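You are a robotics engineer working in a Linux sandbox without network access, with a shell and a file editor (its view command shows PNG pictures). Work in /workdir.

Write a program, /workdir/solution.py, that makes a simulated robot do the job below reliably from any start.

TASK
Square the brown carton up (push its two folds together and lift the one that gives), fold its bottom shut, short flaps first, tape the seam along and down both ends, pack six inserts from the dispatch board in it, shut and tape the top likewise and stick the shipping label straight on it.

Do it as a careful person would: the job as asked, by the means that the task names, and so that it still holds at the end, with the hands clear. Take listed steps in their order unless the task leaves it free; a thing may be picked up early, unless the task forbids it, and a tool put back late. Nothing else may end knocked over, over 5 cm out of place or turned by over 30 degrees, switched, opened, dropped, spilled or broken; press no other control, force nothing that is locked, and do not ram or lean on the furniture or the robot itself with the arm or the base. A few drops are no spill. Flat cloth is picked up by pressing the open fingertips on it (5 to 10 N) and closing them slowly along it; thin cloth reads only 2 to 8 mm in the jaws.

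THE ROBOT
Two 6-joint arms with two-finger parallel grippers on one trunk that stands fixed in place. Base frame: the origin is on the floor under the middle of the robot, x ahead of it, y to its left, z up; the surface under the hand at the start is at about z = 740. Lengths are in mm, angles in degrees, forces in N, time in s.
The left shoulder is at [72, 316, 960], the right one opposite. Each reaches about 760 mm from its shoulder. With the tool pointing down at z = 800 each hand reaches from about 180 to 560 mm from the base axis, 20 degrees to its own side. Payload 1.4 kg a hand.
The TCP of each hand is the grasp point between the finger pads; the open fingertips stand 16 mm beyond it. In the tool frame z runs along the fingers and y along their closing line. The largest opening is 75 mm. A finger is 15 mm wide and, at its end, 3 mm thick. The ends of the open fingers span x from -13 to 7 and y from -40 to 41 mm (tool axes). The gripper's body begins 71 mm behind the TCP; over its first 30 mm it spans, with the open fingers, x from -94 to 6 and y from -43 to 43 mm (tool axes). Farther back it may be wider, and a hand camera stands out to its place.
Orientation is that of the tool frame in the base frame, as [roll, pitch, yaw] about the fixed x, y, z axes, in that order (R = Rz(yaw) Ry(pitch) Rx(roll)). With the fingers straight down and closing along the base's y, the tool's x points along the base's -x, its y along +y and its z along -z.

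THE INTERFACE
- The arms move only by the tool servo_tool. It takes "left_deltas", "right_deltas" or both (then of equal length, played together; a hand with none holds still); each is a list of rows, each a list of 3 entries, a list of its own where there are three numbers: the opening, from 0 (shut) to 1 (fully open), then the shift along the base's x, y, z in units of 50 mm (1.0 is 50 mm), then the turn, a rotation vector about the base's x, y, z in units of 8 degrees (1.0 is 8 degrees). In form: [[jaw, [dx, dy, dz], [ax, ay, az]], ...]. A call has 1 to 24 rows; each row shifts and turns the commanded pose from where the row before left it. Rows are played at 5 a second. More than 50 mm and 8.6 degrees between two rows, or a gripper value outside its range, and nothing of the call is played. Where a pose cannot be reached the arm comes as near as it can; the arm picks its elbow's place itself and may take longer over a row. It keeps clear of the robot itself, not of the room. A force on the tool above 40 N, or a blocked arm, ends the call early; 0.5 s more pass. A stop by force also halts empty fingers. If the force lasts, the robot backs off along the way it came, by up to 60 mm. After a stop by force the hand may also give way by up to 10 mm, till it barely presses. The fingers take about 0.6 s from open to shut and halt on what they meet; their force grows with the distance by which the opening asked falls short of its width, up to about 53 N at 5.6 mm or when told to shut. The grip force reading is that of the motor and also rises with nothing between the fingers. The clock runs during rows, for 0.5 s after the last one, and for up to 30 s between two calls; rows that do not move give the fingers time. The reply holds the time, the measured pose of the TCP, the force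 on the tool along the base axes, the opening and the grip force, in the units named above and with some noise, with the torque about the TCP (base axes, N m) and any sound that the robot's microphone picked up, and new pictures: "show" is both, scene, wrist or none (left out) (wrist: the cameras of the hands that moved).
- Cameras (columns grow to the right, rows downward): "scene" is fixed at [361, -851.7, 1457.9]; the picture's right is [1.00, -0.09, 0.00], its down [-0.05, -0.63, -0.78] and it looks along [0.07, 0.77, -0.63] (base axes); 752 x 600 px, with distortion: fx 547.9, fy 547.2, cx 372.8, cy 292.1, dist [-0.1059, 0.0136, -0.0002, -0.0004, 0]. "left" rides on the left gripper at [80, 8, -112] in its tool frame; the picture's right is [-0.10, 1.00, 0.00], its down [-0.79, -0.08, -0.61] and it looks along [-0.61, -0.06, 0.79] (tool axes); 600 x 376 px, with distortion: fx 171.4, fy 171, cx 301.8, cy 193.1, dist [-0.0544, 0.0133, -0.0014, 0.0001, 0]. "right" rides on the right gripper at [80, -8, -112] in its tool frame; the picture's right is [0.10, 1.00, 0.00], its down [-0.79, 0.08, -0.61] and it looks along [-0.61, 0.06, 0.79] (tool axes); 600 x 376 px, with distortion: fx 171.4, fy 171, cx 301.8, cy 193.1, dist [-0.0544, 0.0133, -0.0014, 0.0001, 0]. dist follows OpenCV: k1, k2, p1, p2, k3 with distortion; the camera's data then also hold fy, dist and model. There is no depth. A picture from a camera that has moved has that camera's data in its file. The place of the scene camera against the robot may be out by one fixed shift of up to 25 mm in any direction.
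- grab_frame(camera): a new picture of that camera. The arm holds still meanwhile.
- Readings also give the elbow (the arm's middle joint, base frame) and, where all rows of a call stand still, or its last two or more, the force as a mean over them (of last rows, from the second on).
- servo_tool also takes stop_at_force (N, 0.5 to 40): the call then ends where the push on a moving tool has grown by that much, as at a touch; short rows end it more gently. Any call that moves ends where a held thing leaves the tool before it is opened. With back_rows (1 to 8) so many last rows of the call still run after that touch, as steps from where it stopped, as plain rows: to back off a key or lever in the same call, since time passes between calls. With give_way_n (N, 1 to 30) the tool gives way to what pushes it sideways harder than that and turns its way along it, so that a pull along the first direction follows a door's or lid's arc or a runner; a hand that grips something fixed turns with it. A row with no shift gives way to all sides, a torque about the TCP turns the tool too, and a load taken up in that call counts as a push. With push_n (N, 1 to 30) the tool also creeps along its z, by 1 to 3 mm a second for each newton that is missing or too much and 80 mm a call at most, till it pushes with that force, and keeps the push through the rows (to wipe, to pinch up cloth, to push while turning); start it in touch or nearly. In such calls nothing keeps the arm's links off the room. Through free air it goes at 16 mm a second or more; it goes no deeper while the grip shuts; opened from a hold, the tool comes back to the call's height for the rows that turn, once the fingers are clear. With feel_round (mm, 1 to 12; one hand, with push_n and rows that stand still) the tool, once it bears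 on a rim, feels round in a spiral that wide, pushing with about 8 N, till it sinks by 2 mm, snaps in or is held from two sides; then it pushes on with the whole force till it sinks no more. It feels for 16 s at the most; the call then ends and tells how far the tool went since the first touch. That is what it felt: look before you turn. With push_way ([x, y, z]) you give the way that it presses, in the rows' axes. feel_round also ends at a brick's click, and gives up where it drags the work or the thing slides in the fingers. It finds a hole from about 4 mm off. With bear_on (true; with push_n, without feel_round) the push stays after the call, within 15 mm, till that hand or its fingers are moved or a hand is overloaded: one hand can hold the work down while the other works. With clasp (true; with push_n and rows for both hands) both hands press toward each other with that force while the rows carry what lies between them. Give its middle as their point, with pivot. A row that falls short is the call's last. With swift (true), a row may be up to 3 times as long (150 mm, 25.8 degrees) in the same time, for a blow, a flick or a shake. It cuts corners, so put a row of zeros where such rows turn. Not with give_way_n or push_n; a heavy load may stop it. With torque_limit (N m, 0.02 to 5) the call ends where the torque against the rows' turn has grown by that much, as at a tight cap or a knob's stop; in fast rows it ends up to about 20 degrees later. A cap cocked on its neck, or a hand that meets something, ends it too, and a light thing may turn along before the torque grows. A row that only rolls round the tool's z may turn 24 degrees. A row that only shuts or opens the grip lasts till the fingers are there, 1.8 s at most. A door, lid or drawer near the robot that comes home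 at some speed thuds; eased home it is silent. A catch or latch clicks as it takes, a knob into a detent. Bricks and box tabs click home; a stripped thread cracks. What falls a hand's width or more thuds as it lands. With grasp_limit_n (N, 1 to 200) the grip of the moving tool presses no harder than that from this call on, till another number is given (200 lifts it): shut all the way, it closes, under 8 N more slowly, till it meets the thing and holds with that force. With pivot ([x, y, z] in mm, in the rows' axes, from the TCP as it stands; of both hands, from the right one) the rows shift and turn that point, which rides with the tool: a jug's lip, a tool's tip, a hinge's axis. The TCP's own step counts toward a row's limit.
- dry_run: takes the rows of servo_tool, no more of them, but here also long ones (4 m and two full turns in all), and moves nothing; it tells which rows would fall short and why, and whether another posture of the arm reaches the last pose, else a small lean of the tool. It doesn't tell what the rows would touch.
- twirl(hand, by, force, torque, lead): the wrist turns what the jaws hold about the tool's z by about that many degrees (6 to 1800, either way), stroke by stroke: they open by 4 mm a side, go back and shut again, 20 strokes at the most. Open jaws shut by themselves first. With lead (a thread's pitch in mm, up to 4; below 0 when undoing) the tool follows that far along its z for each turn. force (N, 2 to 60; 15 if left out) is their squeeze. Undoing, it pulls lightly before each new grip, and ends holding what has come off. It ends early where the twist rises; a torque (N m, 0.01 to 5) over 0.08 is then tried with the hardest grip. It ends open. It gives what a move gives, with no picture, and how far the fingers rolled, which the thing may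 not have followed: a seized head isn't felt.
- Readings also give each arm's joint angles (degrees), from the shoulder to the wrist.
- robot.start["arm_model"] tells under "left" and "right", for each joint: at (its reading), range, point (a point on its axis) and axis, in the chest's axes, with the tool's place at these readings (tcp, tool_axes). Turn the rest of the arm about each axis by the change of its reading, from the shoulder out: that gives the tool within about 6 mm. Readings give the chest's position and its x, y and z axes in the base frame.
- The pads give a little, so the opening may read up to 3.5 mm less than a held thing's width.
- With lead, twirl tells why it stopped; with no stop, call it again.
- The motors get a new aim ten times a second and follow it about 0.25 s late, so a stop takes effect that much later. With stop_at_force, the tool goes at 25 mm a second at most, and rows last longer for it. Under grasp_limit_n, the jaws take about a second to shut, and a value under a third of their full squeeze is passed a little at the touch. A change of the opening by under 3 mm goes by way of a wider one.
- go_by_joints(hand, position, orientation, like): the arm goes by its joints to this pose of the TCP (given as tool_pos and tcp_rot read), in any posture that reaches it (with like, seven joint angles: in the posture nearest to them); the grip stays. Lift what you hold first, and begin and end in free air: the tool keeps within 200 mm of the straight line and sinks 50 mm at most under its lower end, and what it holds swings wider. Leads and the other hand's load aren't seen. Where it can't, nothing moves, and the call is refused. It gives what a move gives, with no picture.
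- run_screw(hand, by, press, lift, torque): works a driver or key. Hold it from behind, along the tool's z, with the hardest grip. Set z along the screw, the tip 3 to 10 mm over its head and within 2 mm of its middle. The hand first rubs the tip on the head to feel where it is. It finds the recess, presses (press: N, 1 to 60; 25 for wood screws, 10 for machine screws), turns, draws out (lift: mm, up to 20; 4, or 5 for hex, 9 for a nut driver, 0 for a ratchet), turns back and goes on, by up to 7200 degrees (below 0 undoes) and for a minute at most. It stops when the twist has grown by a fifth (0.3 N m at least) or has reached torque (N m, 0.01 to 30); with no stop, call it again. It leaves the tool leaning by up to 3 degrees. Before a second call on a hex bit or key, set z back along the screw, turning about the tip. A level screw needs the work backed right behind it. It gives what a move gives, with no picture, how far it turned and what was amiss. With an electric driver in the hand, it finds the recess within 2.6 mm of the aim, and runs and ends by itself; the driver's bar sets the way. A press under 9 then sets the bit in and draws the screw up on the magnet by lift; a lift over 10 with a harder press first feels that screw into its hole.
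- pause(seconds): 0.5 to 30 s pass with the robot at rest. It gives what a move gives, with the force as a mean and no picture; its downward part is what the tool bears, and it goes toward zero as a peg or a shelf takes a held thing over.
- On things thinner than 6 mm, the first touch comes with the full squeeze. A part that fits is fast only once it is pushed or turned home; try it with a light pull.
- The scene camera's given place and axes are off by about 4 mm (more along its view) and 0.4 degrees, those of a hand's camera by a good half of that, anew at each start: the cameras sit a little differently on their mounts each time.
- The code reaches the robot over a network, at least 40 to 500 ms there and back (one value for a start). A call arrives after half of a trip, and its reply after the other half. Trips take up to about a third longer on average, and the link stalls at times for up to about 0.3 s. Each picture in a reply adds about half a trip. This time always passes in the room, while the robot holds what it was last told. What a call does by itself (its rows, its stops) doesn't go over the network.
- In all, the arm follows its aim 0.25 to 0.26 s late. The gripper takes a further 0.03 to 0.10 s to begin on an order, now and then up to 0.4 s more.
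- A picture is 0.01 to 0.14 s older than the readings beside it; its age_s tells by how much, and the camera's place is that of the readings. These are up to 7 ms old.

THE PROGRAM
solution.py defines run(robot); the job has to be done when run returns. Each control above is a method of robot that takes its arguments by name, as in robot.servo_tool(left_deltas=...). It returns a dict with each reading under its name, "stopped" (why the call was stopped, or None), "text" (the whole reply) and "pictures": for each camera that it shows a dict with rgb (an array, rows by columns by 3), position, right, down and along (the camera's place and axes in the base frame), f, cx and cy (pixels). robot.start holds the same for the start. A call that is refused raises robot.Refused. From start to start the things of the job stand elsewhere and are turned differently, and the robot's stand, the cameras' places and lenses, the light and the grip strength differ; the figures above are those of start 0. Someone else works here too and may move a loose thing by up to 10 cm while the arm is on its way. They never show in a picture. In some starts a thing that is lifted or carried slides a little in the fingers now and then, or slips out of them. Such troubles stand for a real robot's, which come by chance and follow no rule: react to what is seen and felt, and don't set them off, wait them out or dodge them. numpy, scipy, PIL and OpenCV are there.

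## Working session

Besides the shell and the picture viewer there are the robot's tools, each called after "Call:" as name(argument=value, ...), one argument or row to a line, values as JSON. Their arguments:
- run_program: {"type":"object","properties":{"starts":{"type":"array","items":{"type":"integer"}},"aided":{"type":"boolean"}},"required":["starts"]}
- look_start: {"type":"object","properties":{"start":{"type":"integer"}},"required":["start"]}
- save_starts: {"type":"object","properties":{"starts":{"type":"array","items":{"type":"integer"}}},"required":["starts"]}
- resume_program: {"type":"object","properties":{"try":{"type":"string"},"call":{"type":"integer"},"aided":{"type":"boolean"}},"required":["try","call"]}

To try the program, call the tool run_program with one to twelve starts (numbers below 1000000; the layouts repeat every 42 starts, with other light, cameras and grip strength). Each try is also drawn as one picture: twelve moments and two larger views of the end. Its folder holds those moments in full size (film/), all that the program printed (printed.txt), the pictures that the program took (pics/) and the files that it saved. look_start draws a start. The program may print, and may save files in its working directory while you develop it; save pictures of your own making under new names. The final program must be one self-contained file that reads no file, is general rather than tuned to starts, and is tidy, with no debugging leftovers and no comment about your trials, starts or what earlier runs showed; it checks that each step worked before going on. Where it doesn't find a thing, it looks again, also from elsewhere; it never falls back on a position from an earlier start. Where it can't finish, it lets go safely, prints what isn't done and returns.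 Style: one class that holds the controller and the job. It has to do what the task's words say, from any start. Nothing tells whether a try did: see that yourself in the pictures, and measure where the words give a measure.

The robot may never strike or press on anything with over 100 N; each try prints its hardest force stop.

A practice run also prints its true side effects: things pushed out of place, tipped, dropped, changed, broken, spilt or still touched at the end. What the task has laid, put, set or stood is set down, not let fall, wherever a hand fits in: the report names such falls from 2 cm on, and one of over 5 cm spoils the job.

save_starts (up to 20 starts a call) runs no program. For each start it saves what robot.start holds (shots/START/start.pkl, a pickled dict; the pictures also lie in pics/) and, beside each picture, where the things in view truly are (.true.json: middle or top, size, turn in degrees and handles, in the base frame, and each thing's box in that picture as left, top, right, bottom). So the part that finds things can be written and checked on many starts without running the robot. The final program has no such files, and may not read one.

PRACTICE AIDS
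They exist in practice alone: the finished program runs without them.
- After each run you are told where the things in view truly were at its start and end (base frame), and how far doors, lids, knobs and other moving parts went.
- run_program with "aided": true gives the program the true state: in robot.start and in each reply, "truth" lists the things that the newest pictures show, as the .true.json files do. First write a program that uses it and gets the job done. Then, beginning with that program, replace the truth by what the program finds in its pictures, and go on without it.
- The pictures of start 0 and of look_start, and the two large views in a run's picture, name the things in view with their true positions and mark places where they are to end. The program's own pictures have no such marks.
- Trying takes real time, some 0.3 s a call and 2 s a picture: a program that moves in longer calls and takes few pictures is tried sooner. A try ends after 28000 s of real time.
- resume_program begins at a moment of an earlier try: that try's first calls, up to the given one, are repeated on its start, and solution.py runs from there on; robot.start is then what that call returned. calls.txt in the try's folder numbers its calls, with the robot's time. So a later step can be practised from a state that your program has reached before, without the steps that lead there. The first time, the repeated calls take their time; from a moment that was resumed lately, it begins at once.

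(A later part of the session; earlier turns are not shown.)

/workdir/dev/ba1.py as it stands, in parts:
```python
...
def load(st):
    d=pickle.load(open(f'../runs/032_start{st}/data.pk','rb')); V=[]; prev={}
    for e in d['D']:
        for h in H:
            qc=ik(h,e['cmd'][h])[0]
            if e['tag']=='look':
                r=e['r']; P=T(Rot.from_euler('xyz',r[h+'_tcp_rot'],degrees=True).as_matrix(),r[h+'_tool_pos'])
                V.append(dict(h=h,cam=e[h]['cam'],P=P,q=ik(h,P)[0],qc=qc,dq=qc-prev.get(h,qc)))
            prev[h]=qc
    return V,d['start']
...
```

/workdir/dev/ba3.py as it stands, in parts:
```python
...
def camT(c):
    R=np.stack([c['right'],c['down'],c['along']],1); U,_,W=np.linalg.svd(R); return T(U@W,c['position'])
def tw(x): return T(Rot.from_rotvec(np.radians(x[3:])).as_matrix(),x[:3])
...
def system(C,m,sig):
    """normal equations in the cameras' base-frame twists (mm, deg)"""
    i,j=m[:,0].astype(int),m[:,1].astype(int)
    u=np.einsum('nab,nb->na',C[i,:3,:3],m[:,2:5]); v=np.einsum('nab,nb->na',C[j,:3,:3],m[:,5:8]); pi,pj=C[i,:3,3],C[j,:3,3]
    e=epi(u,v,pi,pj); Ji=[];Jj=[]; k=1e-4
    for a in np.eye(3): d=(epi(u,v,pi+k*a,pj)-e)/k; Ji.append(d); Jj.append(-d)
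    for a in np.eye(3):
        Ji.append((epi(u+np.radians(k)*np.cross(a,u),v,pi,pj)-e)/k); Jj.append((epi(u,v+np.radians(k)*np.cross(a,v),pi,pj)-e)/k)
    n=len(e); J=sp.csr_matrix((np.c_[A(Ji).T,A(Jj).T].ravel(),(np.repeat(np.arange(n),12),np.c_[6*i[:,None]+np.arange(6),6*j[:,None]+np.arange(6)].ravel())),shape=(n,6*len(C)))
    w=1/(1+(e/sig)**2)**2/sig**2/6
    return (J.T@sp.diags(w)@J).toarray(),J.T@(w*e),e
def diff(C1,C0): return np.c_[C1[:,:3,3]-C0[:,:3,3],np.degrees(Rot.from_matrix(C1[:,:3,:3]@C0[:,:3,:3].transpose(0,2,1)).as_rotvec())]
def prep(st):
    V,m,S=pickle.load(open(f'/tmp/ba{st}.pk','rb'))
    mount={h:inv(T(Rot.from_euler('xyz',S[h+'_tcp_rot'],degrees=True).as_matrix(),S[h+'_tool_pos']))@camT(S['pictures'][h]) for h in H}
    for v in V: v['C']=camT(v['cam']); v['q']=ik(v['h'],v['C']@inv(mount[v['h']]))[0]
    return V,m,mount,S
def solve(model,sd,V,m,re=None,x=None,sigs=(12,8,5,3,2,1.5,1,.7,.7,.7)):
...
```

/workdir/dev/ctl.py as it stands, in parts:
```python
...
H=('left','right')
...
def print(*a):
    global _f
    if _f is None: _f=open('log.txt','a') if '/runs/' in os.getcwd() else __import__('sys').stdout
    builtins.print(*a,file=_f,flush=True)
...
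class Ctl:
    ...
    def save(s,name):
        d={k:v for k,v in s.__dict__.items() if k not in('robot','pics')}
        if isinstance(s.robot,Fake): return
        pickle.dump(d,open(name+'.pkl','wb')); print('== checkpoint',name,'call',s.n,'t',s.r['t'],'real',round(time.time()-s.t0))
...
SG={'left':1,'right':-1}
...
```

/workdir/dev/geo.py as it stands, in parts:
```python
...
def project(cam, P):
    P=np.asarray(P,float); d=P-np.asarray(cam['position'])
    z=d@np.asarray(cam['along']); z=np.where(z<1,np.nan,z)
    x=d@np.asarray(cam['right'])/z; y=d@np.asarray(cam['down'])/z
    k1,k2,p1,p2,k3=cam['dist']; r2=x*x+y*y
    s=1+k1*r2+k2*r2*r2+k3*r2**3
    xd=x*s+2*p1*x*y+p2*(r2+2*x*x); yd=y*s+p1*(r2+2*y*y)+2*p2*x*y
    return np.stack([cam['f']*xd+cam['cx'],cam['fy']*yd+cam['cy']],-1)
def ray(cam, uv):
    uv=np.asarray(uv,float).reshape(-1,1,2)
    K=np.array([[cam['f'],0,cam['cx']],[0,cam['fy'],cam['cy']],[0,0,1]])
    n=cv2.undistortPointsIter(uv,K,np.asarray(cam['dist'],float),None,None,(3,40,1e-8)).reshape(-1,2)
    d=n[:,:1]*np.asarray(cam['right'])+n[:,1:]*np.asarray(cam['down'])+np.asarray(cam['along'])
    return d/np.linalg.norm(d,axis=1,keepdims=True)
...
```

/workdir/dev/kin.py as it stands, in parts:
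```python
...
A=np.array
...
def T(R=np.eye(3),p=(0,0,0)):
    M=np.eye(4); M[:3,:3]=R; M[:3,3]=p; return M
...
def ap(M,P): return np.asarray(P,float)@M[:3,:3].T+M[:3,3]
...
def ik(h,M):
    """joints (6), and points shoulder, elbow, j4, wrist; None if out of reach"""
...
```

```bash
cd /workdir; python3 -c "
import json,pickle
for c in ('scene','left','right'):
    j=json.load(open(f'shots/0/pics/000_{c}.true.json')); print(c,type(j),[e['name'] for e in j] if isinstance(j,list) else list(j))
S=pickle.load(open('shots/0/start.pkl','rb')); print([k for k in S]); print([e['name'] for e in S.get('truth',[])])
for s in range(6):
    d=pickle.load(open(f'runs/032_start{s}/data.pk','rb')); t={e['name']:e for v in d['D'] for h in ('left','right') if h in v for e in v[h]['truth']}
    print(s,[(n,t[n]['centre'],t[n]['yaw']) for n in ('taping board','blue tape gun','label feeder','shipping label')])
print(list(t))
"; cd runs; for r in 019 021 022; do echo "#### $r"; cat ${r}_start0/solution.py; done
```

```text
scene <class 'dict'> ['time_s', 'things']
left <class 'dict'> ['time_s', 'things']
right <class 'dict'> ['time_s', 'things']
['stopped', 'text', 't', 'left_tool_pos', 'left_tcp_rot', 'left_ft_force', 'left_torque', 'left_opening', 'left_grip_force', 'left_joint angles', 'left_elbow', 'right_tool_pos', 'right_tcp_rot', 'right_ft_force', 'right_torque', 'right_opening', 'right_grip_force', 'right_joint angles', 'right_elbow', 'chest position', 'chest axes', 'pictures', 'arm_model']
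[]
0 [('taping board', [435.0, -423.0, 744.0], -86.0), ('blue tape gun', [433.0, -353.0, 777.0], 6.0), ('label feeder', [511.0, -487.0, 785.0], -86.0), ('shipping label', [485.0, -489.0, 823.0], -86.0)]
1 [('taping board', [483.0, -408.0, 744.0], -87.0), ('blue tape gun', [483.0, -339.0, 777.0], 5.0), ('label feeder', [558.0, -475.0, 785.0], -87.0), ('shipping label', [532.0, -476.0, 823.0], -87.0)]
2 [('taping board', [399.0, -511.0, 744.0], -91.0), ('blue tape gun', [404.0, -443.0, 777.0], 1.0), ('label feeder', [469.0, -583.0, 785.0], -91.0), ('shipping label', [443.0, -582.0, 823.0], -91.0)]
3 [('taping board', [427.0, -362.0, 744.0], -91.0), ('blue tape gun', [432.0, -293.0, 777.0], 1.0), ('label feeder', [496.0, -433.0, 785.0], -91.0), ('shipping label', [470.0, -433.0, 823.0], -91.0)]
4 [('taping board', [551.0, -361.0, 744.0], -88.0), ('blue tape gun', [552.0, -292.0, 777.0], 4.0), ('label feeder', [625.0, -428.0, 785.0], -88.0), ('shipping label', [599.0, -429.0, 823.0], -88.0)]
5 [('taping board', [441.0, -328.0, 744.0], -80.0), ('blue tape gun', [432.0, -260.0, 777.0], 12.0), ('label feeder', [523.0, -385.0, 785.0], -80.0), ('shipping label', [497.0, -389.0, 823.0], -80.0)]
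['insert', 'brown carton inside', 'shipping label', 'blue tape gun', 'taping board', 'label feeder', 'brown carton right bottom flap', 'brown carton back bottom flap', 'dispatch board', 'brown carton back wall', 'brown carton right top flap', 'brown carton left bottom flap', 'brown carton left wall', 'brown carton front bottom flap', 'brown carton', 'brown carton left top flap', 'brown carton front top flap', 'brown carton right wall']
#### 019
import sys; sys.path.insert(0,'/workdir/dev')
from ctl import *
def run(robot):
    c=Ctl(robot); c.load('014_start0','stood')
    cx,cy,yaw=379,-22,0.5; Rz=rot(Z,yaw)
    def flap(h,a,r=66,off=0):
        s=SG[h]; b=np.radians(a); u=A([0,-s*np.sin(b),np.cos(b)]); n=A([0,-s*np.cos(b),-np.sin(b)])
        p=A([0,s*122,923])+r*u-(2+off)*n
        beta=np.interp(a,[0,40,90,160],[50,40,35,6]); t=A([np.interp(a,[60,120],[-13,7]),0,16])
        return tip(side(h,beta,88,yaw),A([cx,cy,0])+Rz@p,t),Rz@np.stack([n,u,X],1)
    def w(t=0): c.snap('scene'); c.angles()
    c.via(**both(lambda h:[flap(h,0,66,30)[0]])); c.log('at flaps')
    F=track(c,flap,[0,20,40,60,80,100,120,140,155,168,170],F0=both(lambda h:[2,0,0])); w()
    c.go(**both(lambda h:[tip(side(h,b,88,yaw),A([cx,cy,0])+Rz@[0,SG[h]*y,z],A([7,0,16])) for b,y,z in ((10,95,880),(20,95,950),(30,150,1020))])); w()
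    c.save('short')
    # turn the carton by its near long flap
    C=carton(c); C1=T(rot(Z,158),[440,-40,0])
    P=T(frame([-np.sin(np.radians(38)),0,-np.cos(np.radians(38))],x=X),[35,87,993])
    G0=T(rot(Z,3),[433,-357,777]); S=grasp(25,0)
    c.go(left=[shift(C@P,[0,60,70]),shift(C@P,[0,0,55])],right=shift(G0@S,[-20,0,230]),jaws=dict(left=.7,right=.8),hold=1); c.keep('a','left','scene')
    c.go(left=C@P,step=15,hold=1); c.grip('left',0,3); c.log('pinched'); w()
    c.go(left=[shift(lerp(C,C1,t)@P,[0,0,3]) for t in (.25,.5,.75,1)],step=15,turn=5,hold=2); c.log('dragged'); w()
    c.grip('left',.7,3); c.go(left=shift(c.cmd['left'],[-20,20,70])); c.keep('b','scene'); c.angles()
    c.save('turned')
    # lay the gun across its board
    W=[(ap(inv(S),[20,0,0]),Z*4)]; S=S@T(rot(Z,5))
    c.go(right=shift(G0@S,[-10,0,45]),hold=1); settle(c,'right',G0@S,step=10); c.grip('right',0,3); c.log('gun'); c.snap('right'); c.angles()
    G1=T(rot(Z,-88),[365,-420,777])
    c.go(right=[bias('right',shift(G@S,[0,0,z]),W) for G,z in ((G0,0),(G0,90),(lerp(G0,G1,.5),90),(G1,90),(G1,15))],step=20,hold=1); c.log('across'); c.keep('c','scene','right'); c.angles()
    c.go(right=G1@S,step=5,hold=1); c.grip('right',.8,3); c.go(right=shift(G1@S,[0,0,90])); w()
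    t=c.truth['blue tape gun']; G1=T(rot(Z,t['yaw']),t['centre']) if not isinstance(robot,Fake) else G1
    V=grasp(10,1)@T(rot(Z,5))
    c.via(right=[shift(G1@V,[0,0,90])]); c.keep('d','right'); settle(c,'right',G1@V,step=15); c.keep('e','right','scene'); c.log('reversed')
    c.go(right=shift(G1@V,[0,0,120])); c.G1=G1
    c.save('parked')
#### 021
import sys; sys.path.insert(0,'/workdir/dev')
from ctl import *
def run(robot):
    c=Ctl(robot); c.load('019_start0','parked')
    C=T(rot(Z,157),[423,-51,0]); yaw=-23; Rz=rot(Z,yaw); cen=C[:3,3]
    def flap(h,a,r=62,off=0):
        s=SG[h]; b=np.radians(a); u=A([0,-s*np.sin(b),np.cos(b)]); n=A([0,-s*np.cos(b),-np.sin(b)])
        p=A([0,s*87,927])+r*u-(2+off)*n
        return tip(side(h,np.interp(a,[0,90],[55,48]),45 if s>0 else 70,yaw),cen+Rz@p,EDGE),Rz@np.stack([n,u,X],1)
    def w(t=0): c.snap('scene'); c.angles()
    c.via(left=[tip(side('left',10,50),[380,-40,1090]),tip(side('left',30,40),[430,120,1080])],jaws=dict(left=0))
    c.via(**both(lambda h:[shift(flap(h,0,62,50)[0],[0,0,50]),flap(h,0,62,30)[0]]),jaws=dict(left=0,right=0)); c.log('at flaps'); w()
    for h,o in (('left','right'),('right','left')):
        c.go(**{h:flap(h,0,62,25)[0],o:[flap(o,0,40,30)[0],flap(o,0,-18,25)[0],flap(o,0,-18,3)[0]]},step=20)
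        F=track(c,lambda k,a: flap(k,a) if k==h else flap(k,0,-18),[0,15,30,45,60,75,90,97],F0=both(lambda h:[1.5,0,0])); w()
        c.go(**{h:[flap(h,a,62,15)[0] for a in (70,45,10)],o:flap(o,0,-18,25)[0]}); w()
    C=carton(c); print(C)
    def hold(s,z,y=0): return C@tip(frame([-np.sin(np.radians(20)),0,-np.cos(np.radians(20))],x=X),[s,y,z],A([7,0,16]))
    G1=c.G1; V=grasp(10,1)@T(rot(Z,5))
    c.via(left=[flap('left',0,90,40)[0],hold(45,1030,-60),hold(45,1010)],right=[shift(c.cmd['right'],[0,-60,20]),shift(G1@V,[0,0,150])],jaws=dict(left=1,right=.8)); settle(c,'left',hold(45,1005)); c.keep('b','scene','left'); c.angles()
    c.save('prefolded')
    c.go(left=hold(45,970),step=10); c.go(left=bias('left',hold(45,929),[(TIP,-Z*12)]),step=10,jaws=dict(left=np.linspace(1,.6,7)),hold=2); c.log('held'); c.keep('c','scene','left'); c.angles()
    settle(c,'right',shift(G1@V,[0,0,50])); settle(c,'right',G1@V,step=15); c.grip('right',0,3); c.log('gun')
    C=c.C=carton(c)
    W=[(ap(inv(V),[20,0,0]),Z*4)]; d=C[:3,0]
    c.go(right=[bias('right',shift(G1@V,[0,0,z]),W) for z in (0,220)])
    def at(s,z,al,y=0): return gun(ap(C,[s,y,z]),d,al)@V
    c.via(right=[bias('right',at(-170,960,80,170),W),bias('right',at(-170,960,80),W)]); settle(c,'right',at(-160,885,88),W); c.log('start'); c.keep('d','scene','left','right'); c.angles(); print(guntruth(c), ap(c.pose('right')@inv(V),[[0,0,0],[-93,-18.5,0]]))
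    c.save('start')
#### 022
import sys; sys.path.insert(0,'/workdir/dev')
from ctl import *
def run(robot):
    c=Ctl(robot)
    C=T(rot(Z,156),[437,-55,0]); G1=T(rot(Z,-86),[357,-418,777]); V=grasp(10,1)@T(rot(Z,5))
    if isinstance(robot,Fake): c.cmd['left']=tip(side('left',55,45,-23),[480,60,990]); c.cmd['right']=tip(side('right',55,70,-23),[380,-170,920])
    def hold(s,z,y=35,e=47,w=3): return C@tip(rot(Z,w)@frame([0,np.cos(np.radians(e)),-np.sin(np.radians(e))],x=Z),[s,y,z],EDGE)
    for w in (0,5,10,15): print(w,[margin('left',hold(45,z,w=w)) for z in (1030,929)])
    c.via(left=[shift(c.cmd['left'],[0,10,40]),hold(45,1025,-20,e=42),hold(45,1025)],right=[shift(c.cmd['right'],[0,-60,20]),shift(G1@V,[0,0,150])],jaws=dict(left=0,right=.8)); settle(c,'left',hold(45,1015)); c.keep('b','scene','left'); c.angles()
    c.go(left=hold(45,970),step=10); c.go(left=bias('left',hold(45,929),[(A([-40,0,-12]),-Z*12)]),step=10,hold=2); c.log('held'); c.keep('c','scene','left'); c.angles()
    settle(c,'right',shift(G1@V,[0,0,50])); settle(c,'right',G1@V,step=15); c.grip('right',0,3); c.log('gun')
    C=c.C=carton(c); print(C)
    W=[(ap(inv(V),[20,0,0]),Z*4)]; d=C[:3,0]
    c.go(right=[bias('right',shift(G1@V,[0,0,z]),W) for z in (0,220)])
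    def at(s,z,al,y=0): return gun(ap(C,[s,y,z]),d,al)@V
    c.via(right=[bias('right',at(-170,960,80,170),W),bias('right',at(-170,960,80),W)]); settle(c,'right',at(-160,885,88),W); c.log('start'); c.keep('d','scene','left','right'); c.angles()
    if not isinstance(robot,Fake): print(guntruth(c), ap(c.pose('right')@inv(V),[[0,0,0],[-93,-18.5,0]]))
    c.save('start')
```

```bash
cd /workdir/dev; cat > body.py <<'E'
import pickle,cv2,numpy as np
from geo import *
from kin import *
from PIL import Image
def spheres(h,M,jaw):
    s=1 if h=='left' else -1; g=jaw*37.5
    P=[]
    for y in (-1,1):
        P+=[(-3,y*(g+1),10,7),(-10,y*(g+3),-6,10),(-8,y*(g+5),-28,13),(-32,y*(g+4),-26,10),(-10,y*(g+8),-52,17),(-42,y*(g+7),-50,15),(-70,y*(g+3),-58,12)]
    P+=[(x,y,-84,24) for x in(-72,-44,-16) for y in(-22,22)]+[(-44,0,-118,34),(-44,0,-160,38),(-44,0,-195,30),(20,0,-118,14),(52,s*4,-122,14),(86,s*8,-120,27)]
    P=A(P,float); c=ap(M,P[:,:3]); r=P[:,3]
    q,(S,E,J4,W),_=ik(h,M)
    L=[(*(S+(E-S)*t),45) for t in(0,.25,.5,.75,1)]+[(*(E+(J4-E)*t),38) for t in(.2,.4,.6,.8,1)]+[(*(J4+W)/2,40)]
    return np.r_[np.c_[c,r],L]
tiles=[]
for s,hs in ((37,'lr'),(12,'r'),(4,'lr'),(13,'lr'),(31,'lr'),(25,'lr')):
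    S=pickle.load(open(f'../shots/{s}/start.pkl','rb')); c=S['pictures']['scene']; im=cv2.resize(np.clip(255*(c['rgb']/255.)**.6,0,255).astype(np.uint8),None,fx=2,fy=2); U=[]
    for h in('left','right'):
        M=T(Rot.from_euler('xyz',S[h+'_tcp_rot'],degrees=True).as_matrix(),S[h+'_tool_pos'])
        for p in spheres(h,M,1):
            u=project(c,p[:3])*2; z=(p[:3]-c['position'])@c['along']
            if np.isfinite(u).all(): cv2.circle(im,(int(u[0]),int(u[1])),int(2*p[3]*c['f']/z),(0,255,0),1)
        U.append(project(c,ap(M,[-30,0,-110]))*2)
    for u in U:
        x,y=np.clip(u[0]-220,0,im.shape[1]-440).astype(int),np.clip(u[1]-220,0,im.shape[0]-440).astype(int); tiles.append(im[y:y+440,x:x+440])
Image.fromarray(np.vstack([np.hstack(tiles[i:i+4]) for i in(0,4,8)])).save('/tmp/m.png')
E
python3 body.py
```

```text
(no output)
```

View /tmp/m.png

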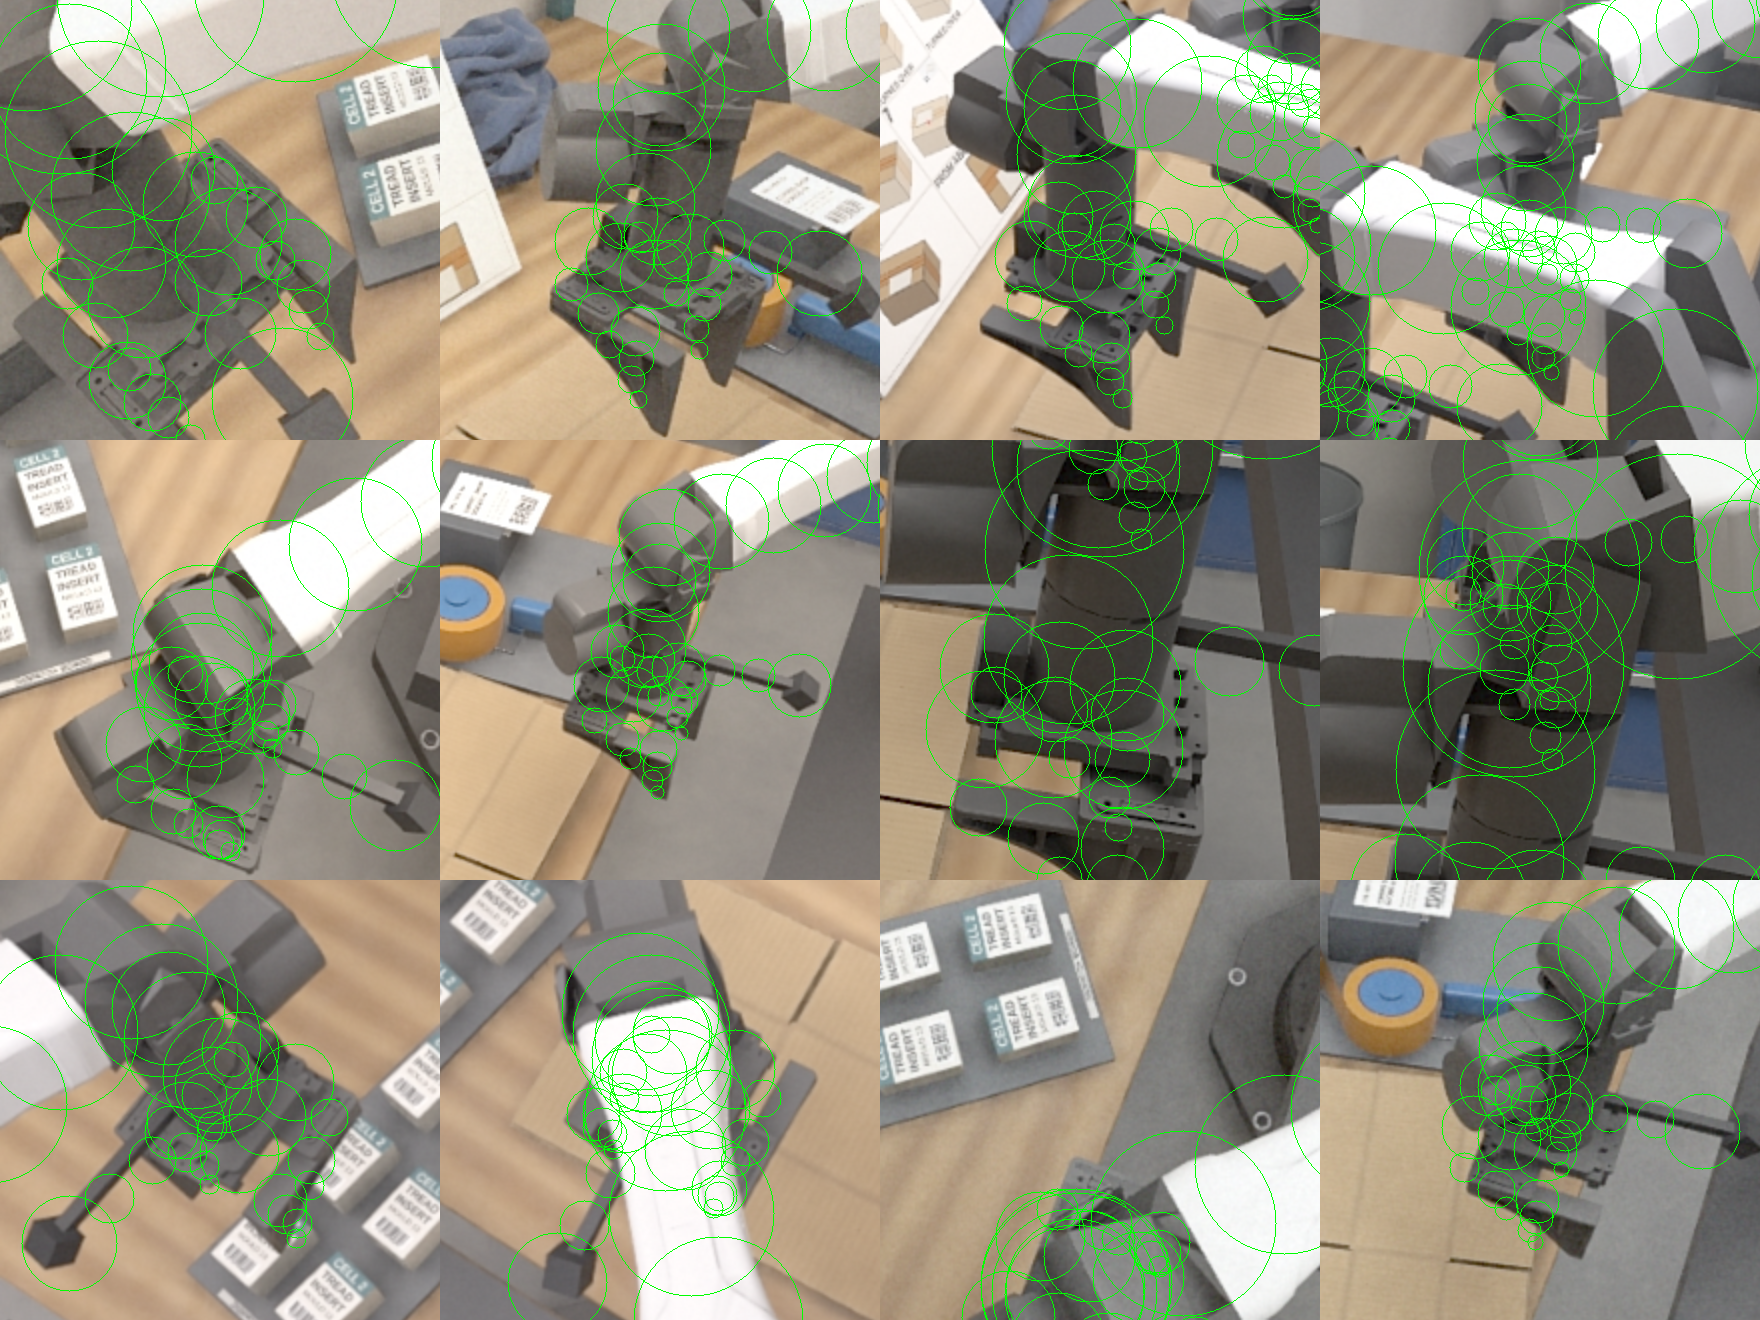

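```bash
cd /workdir/dev; cat > ba5.py <<'E'
from ba3 import *
from geo import *
KAP=A([.25,.03,.04,.08,.11,.14])
def tri(C,m):
    i,j=m[:,0].astype(int),m[:,1].astype(int)
    u=np.einsum('nab,nb->na',C[i,:3,:3],m[:,2:5]); v=np.einsum('nab,nb->na',C[j,:3,:3],m[:,5:8]); t=C[j,:3,3]-C[i,:3,3]
    n=np.cross(u,v); s=(np.cross(t,v)*n).sum(1)/(n*n).sum(1)
    return C[i,:3,3]+u*s[:,None],np.linalg.norm(n,axis=1)
rng=np.random.default_rng(0)
for st in range(6):
    V,m,mount,S=prep(st); mount={h:T(mount[h][:3,:3],[80,8*SG[h],-112]) for h in H}
    def mk(V):
        def model(x):
            x=x.reshape(2,12); return A([fk(v['h'],v['q']+x[H.index(v['h']),:6]+KAP*(v['q']-v['qc']))@mount[v['h']]@tw(x[H.index(v['h']),6:]) for v in V])
        return model
    for v in V: v['q']=ik(v['h'],v['C']@inv(mount[v['h']]))[0]
    sd=np.tile([1.2,.7,.7,3,3,3,1.5,1.5,1.5,.2,.2,.2],2).astype(float); re=[.5,.5,.5,.12,.12,.12]
    x,y,e,C,s=solve(mk(V),sd,V,m,re=re)
    P,a=tri(C,m); ok=(abs(e)<.5)&(a>.3)
    d=pickle.load(open(f'../runs/032_start{st}/data.pk','rb')); tr=[t for v in d['D'] for h in H if h in v for t in v[h]['truth']]
    o=''
    for n,z in (('insert',782),('shipping label',823)):
        cs=np.unique([t['centre'][:2] for t in tr if t['name']==n],axis=0); k=ok&(np.linalg.norm(P[:,None,:2]-cs,axis=-1).min(1)<22)&(abs(P[:,2]-z)<15)
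        o+=f' {n} z {np.median(P[k,2]):.1f} ({k.sum()})'
    print(st,np.median(abs(e)).round(2),o,x.reshape(2,12)[:,:6].ravel())
    for n in (6,10):
      for rep in range(2):
        k=np.sort(rng.choice(22,n,replace=False)); idx=np.sort(np.r_[2*k,2*k+1]); mp=-np.ones(44,int); mp[idx]=np.arange(len(idx))
        mm=m.copy(); mm[:,:2]=mp[m[:,:2].astype(int)]; mm=mm[(mm[:,:2]>=0).all(1)]; W=[V[i] for i in idx]
        x2=solve(mk(W),sd,W,mm,re=re)[0]
        f=lambda x:A([fk(v['h'],v['q']+x.reshape(2,12)[H.index(v['h']),:6]) for v in V])
        D=diff(f(x2),f(x)); print('   n',n,len(mm),'mm',np.linalg.norm(D[::2,:3],axis=1).mean().round(1),np.linalg.norm(D[1::2,:3],axis=1).mean().round(1),'deg',np.linalg.norm(D[:,3:],axis=1).mean().round(2))
c=V[0]['cam']; M=V[0]['C']@inv(mount['left'])
for uv in ((258,171),(349,166),(192,252),(436,243)):
    r=ray(c,[uv])[0]@M[:3,:3]; p=A([80,8,-112]); print(uv,p+r*(7-80)/r[0])
print(mount['left'].round(4).tolist()); np.set_printoptions(precision=4)
R=[]
for s in range(40):
    S=pickle.load(open(f'../shots/{s}/start.pkl','rb'))
    R.append([inv(T(Rot.from_euler('xyz',S[h+'_tcp_rot'],degrees=True).as_matrix(),S[h+'_tool_pos']))@camT(S['pictures'][h]) for h in H])
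print(np.mean(R,0),np.std(R,0)[:,:3,3])
E
time python3 ba5.py
```

```text
0 0.16  insert z 780.1 (4286) shipping label z 821.1 (77) [-0.    0.21 -0.17 -4.64  0.25 -0.12  0.    0.05  0.12 -0.28 -2.55 -7.95]
   n 6 1183 mm 1.3 1.1 deg 0.5
   n 6 1302 mm 1.7 8.4 deg 2.84
   n 10 3397 mm 0.9 1.8 deg 0.21
   n 10 3738 mm 2.6 0.7 deg 0.15
1 0.14  insert z 778.9 (3788) shipping label z 821.3 (160) [-1.05  0.64  0.12  1.56  1.97 -0.43  1.89  0.    0.11 -1.66  1.47 -0.38]
   n 6 1064 mm 6.0 10.4 deg 1.52
   n 6 935 mm 7.4 10.4 deg 1.54
   n 10 3599 mm 2.2 2.2 deg 0.44
   n 10 3365 mm 1.6 1.3 deg 0.22
2 0.18  insert z 779.7 (2592) shipping label z 820.8 (19) [-0.75  0.83  0.15  3.23  0.98  3.95  2.11  0.5  -0.16  0.01  2.31 -1.34]
   n 6 1203 mm 6.0 11.5 deg 1.78
   n 6 1049 mm 5.4 11.5 deg 1.9
   n 10 3327 mm 3.5 1.5 deg 0.29
   n 10 4143 mm 1.3 0.5 deg 0.34
3 0.18  insert z 773.3 (3661) shipping label z 822.8 (74) [-0.42  0.88  0.43 -5.02 -2.77 -1.35 -0.69 -0.13  0.05 -1.75  1.09  3.51]
   n 6 1059 mm 6.1 5.4 deg 0.79
   n 6 1216 mm 4.3 6.2 deg 0.86
   n 10 4188 mm 5.5 1.8 deg 0.4
   n 10 4020 mm 6.1 0.8 deg 0.33
4 0.15  insert z 781.3 (3367) shipping label z 826.6 (17) [ 0.54 -0.03  0.24 -0.27  1.33  2.47  0.11 -0.25  0.22  1.11  0.14  4.3 ]
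   n 6 875 mm 3.3 0.8 deg 0.58
   n 6 1246 mm 3.6 2.8 deg 1.07
   n 10 2894 mm 3.0 1.5 deg 0.26
   n 10 3931 mm 3.1 1.0 deg 0.4
5 0.19  insert z 778.1 (1627) shipping label z 820.6 (72) [-0.17  0.25  0.88  0.6   1.35  0.02  0.98  0.3   0.11  0.1   2.28 -0.97]
   n 6 1145 mm 3.1 5.9 deg 0.81
   n 6 941 mm 4.1 5.4 deg 0.83
   n 10 3234 mm 1.3 2.6 deg 0.36
   n 10 2880 mm 3.7 2.8 deg 0.23
(258, 171) [  7.   -38.21  20.15]
(349, 166) [ 7.   40.73 15.31]
(192, 252) [  7.   -57.75 -61.06]
(436, 243) [  7.    65.11 -64.19]
[[-0.0971, -0.7879, -0.6081, 80.0], [0.9953, -0.077, -0.0591, 8.0], [-0.0002, -0.611, 0.7916, -112.0], [0.0, 0.0, 0.0, 1.0]]
[[[  -0.0975   -0.7869   -0.6093   79.534 ]
  [   0.9952   -0.0773   -0.0595    7.8398]
  [  -0.0002   -0.6122    0.7907 -112.7778]
  [   0.        0.        0.        1.    ]]

 [[   0.0974   -0.7869   -0.6093   79.648 ]
  [   0.9952    0.077     0.0596   -8.0869]
  [  -0.       -0.6122    0.7907 -111.8523]
  [   0.        0.        0.        1.    ]]] [[0.3031 0.2534 0.2099]
 [1.1264 1.0815 0.1858]]
real	0m24.903s
user	0m39.252s
sys	0m0.315s
```

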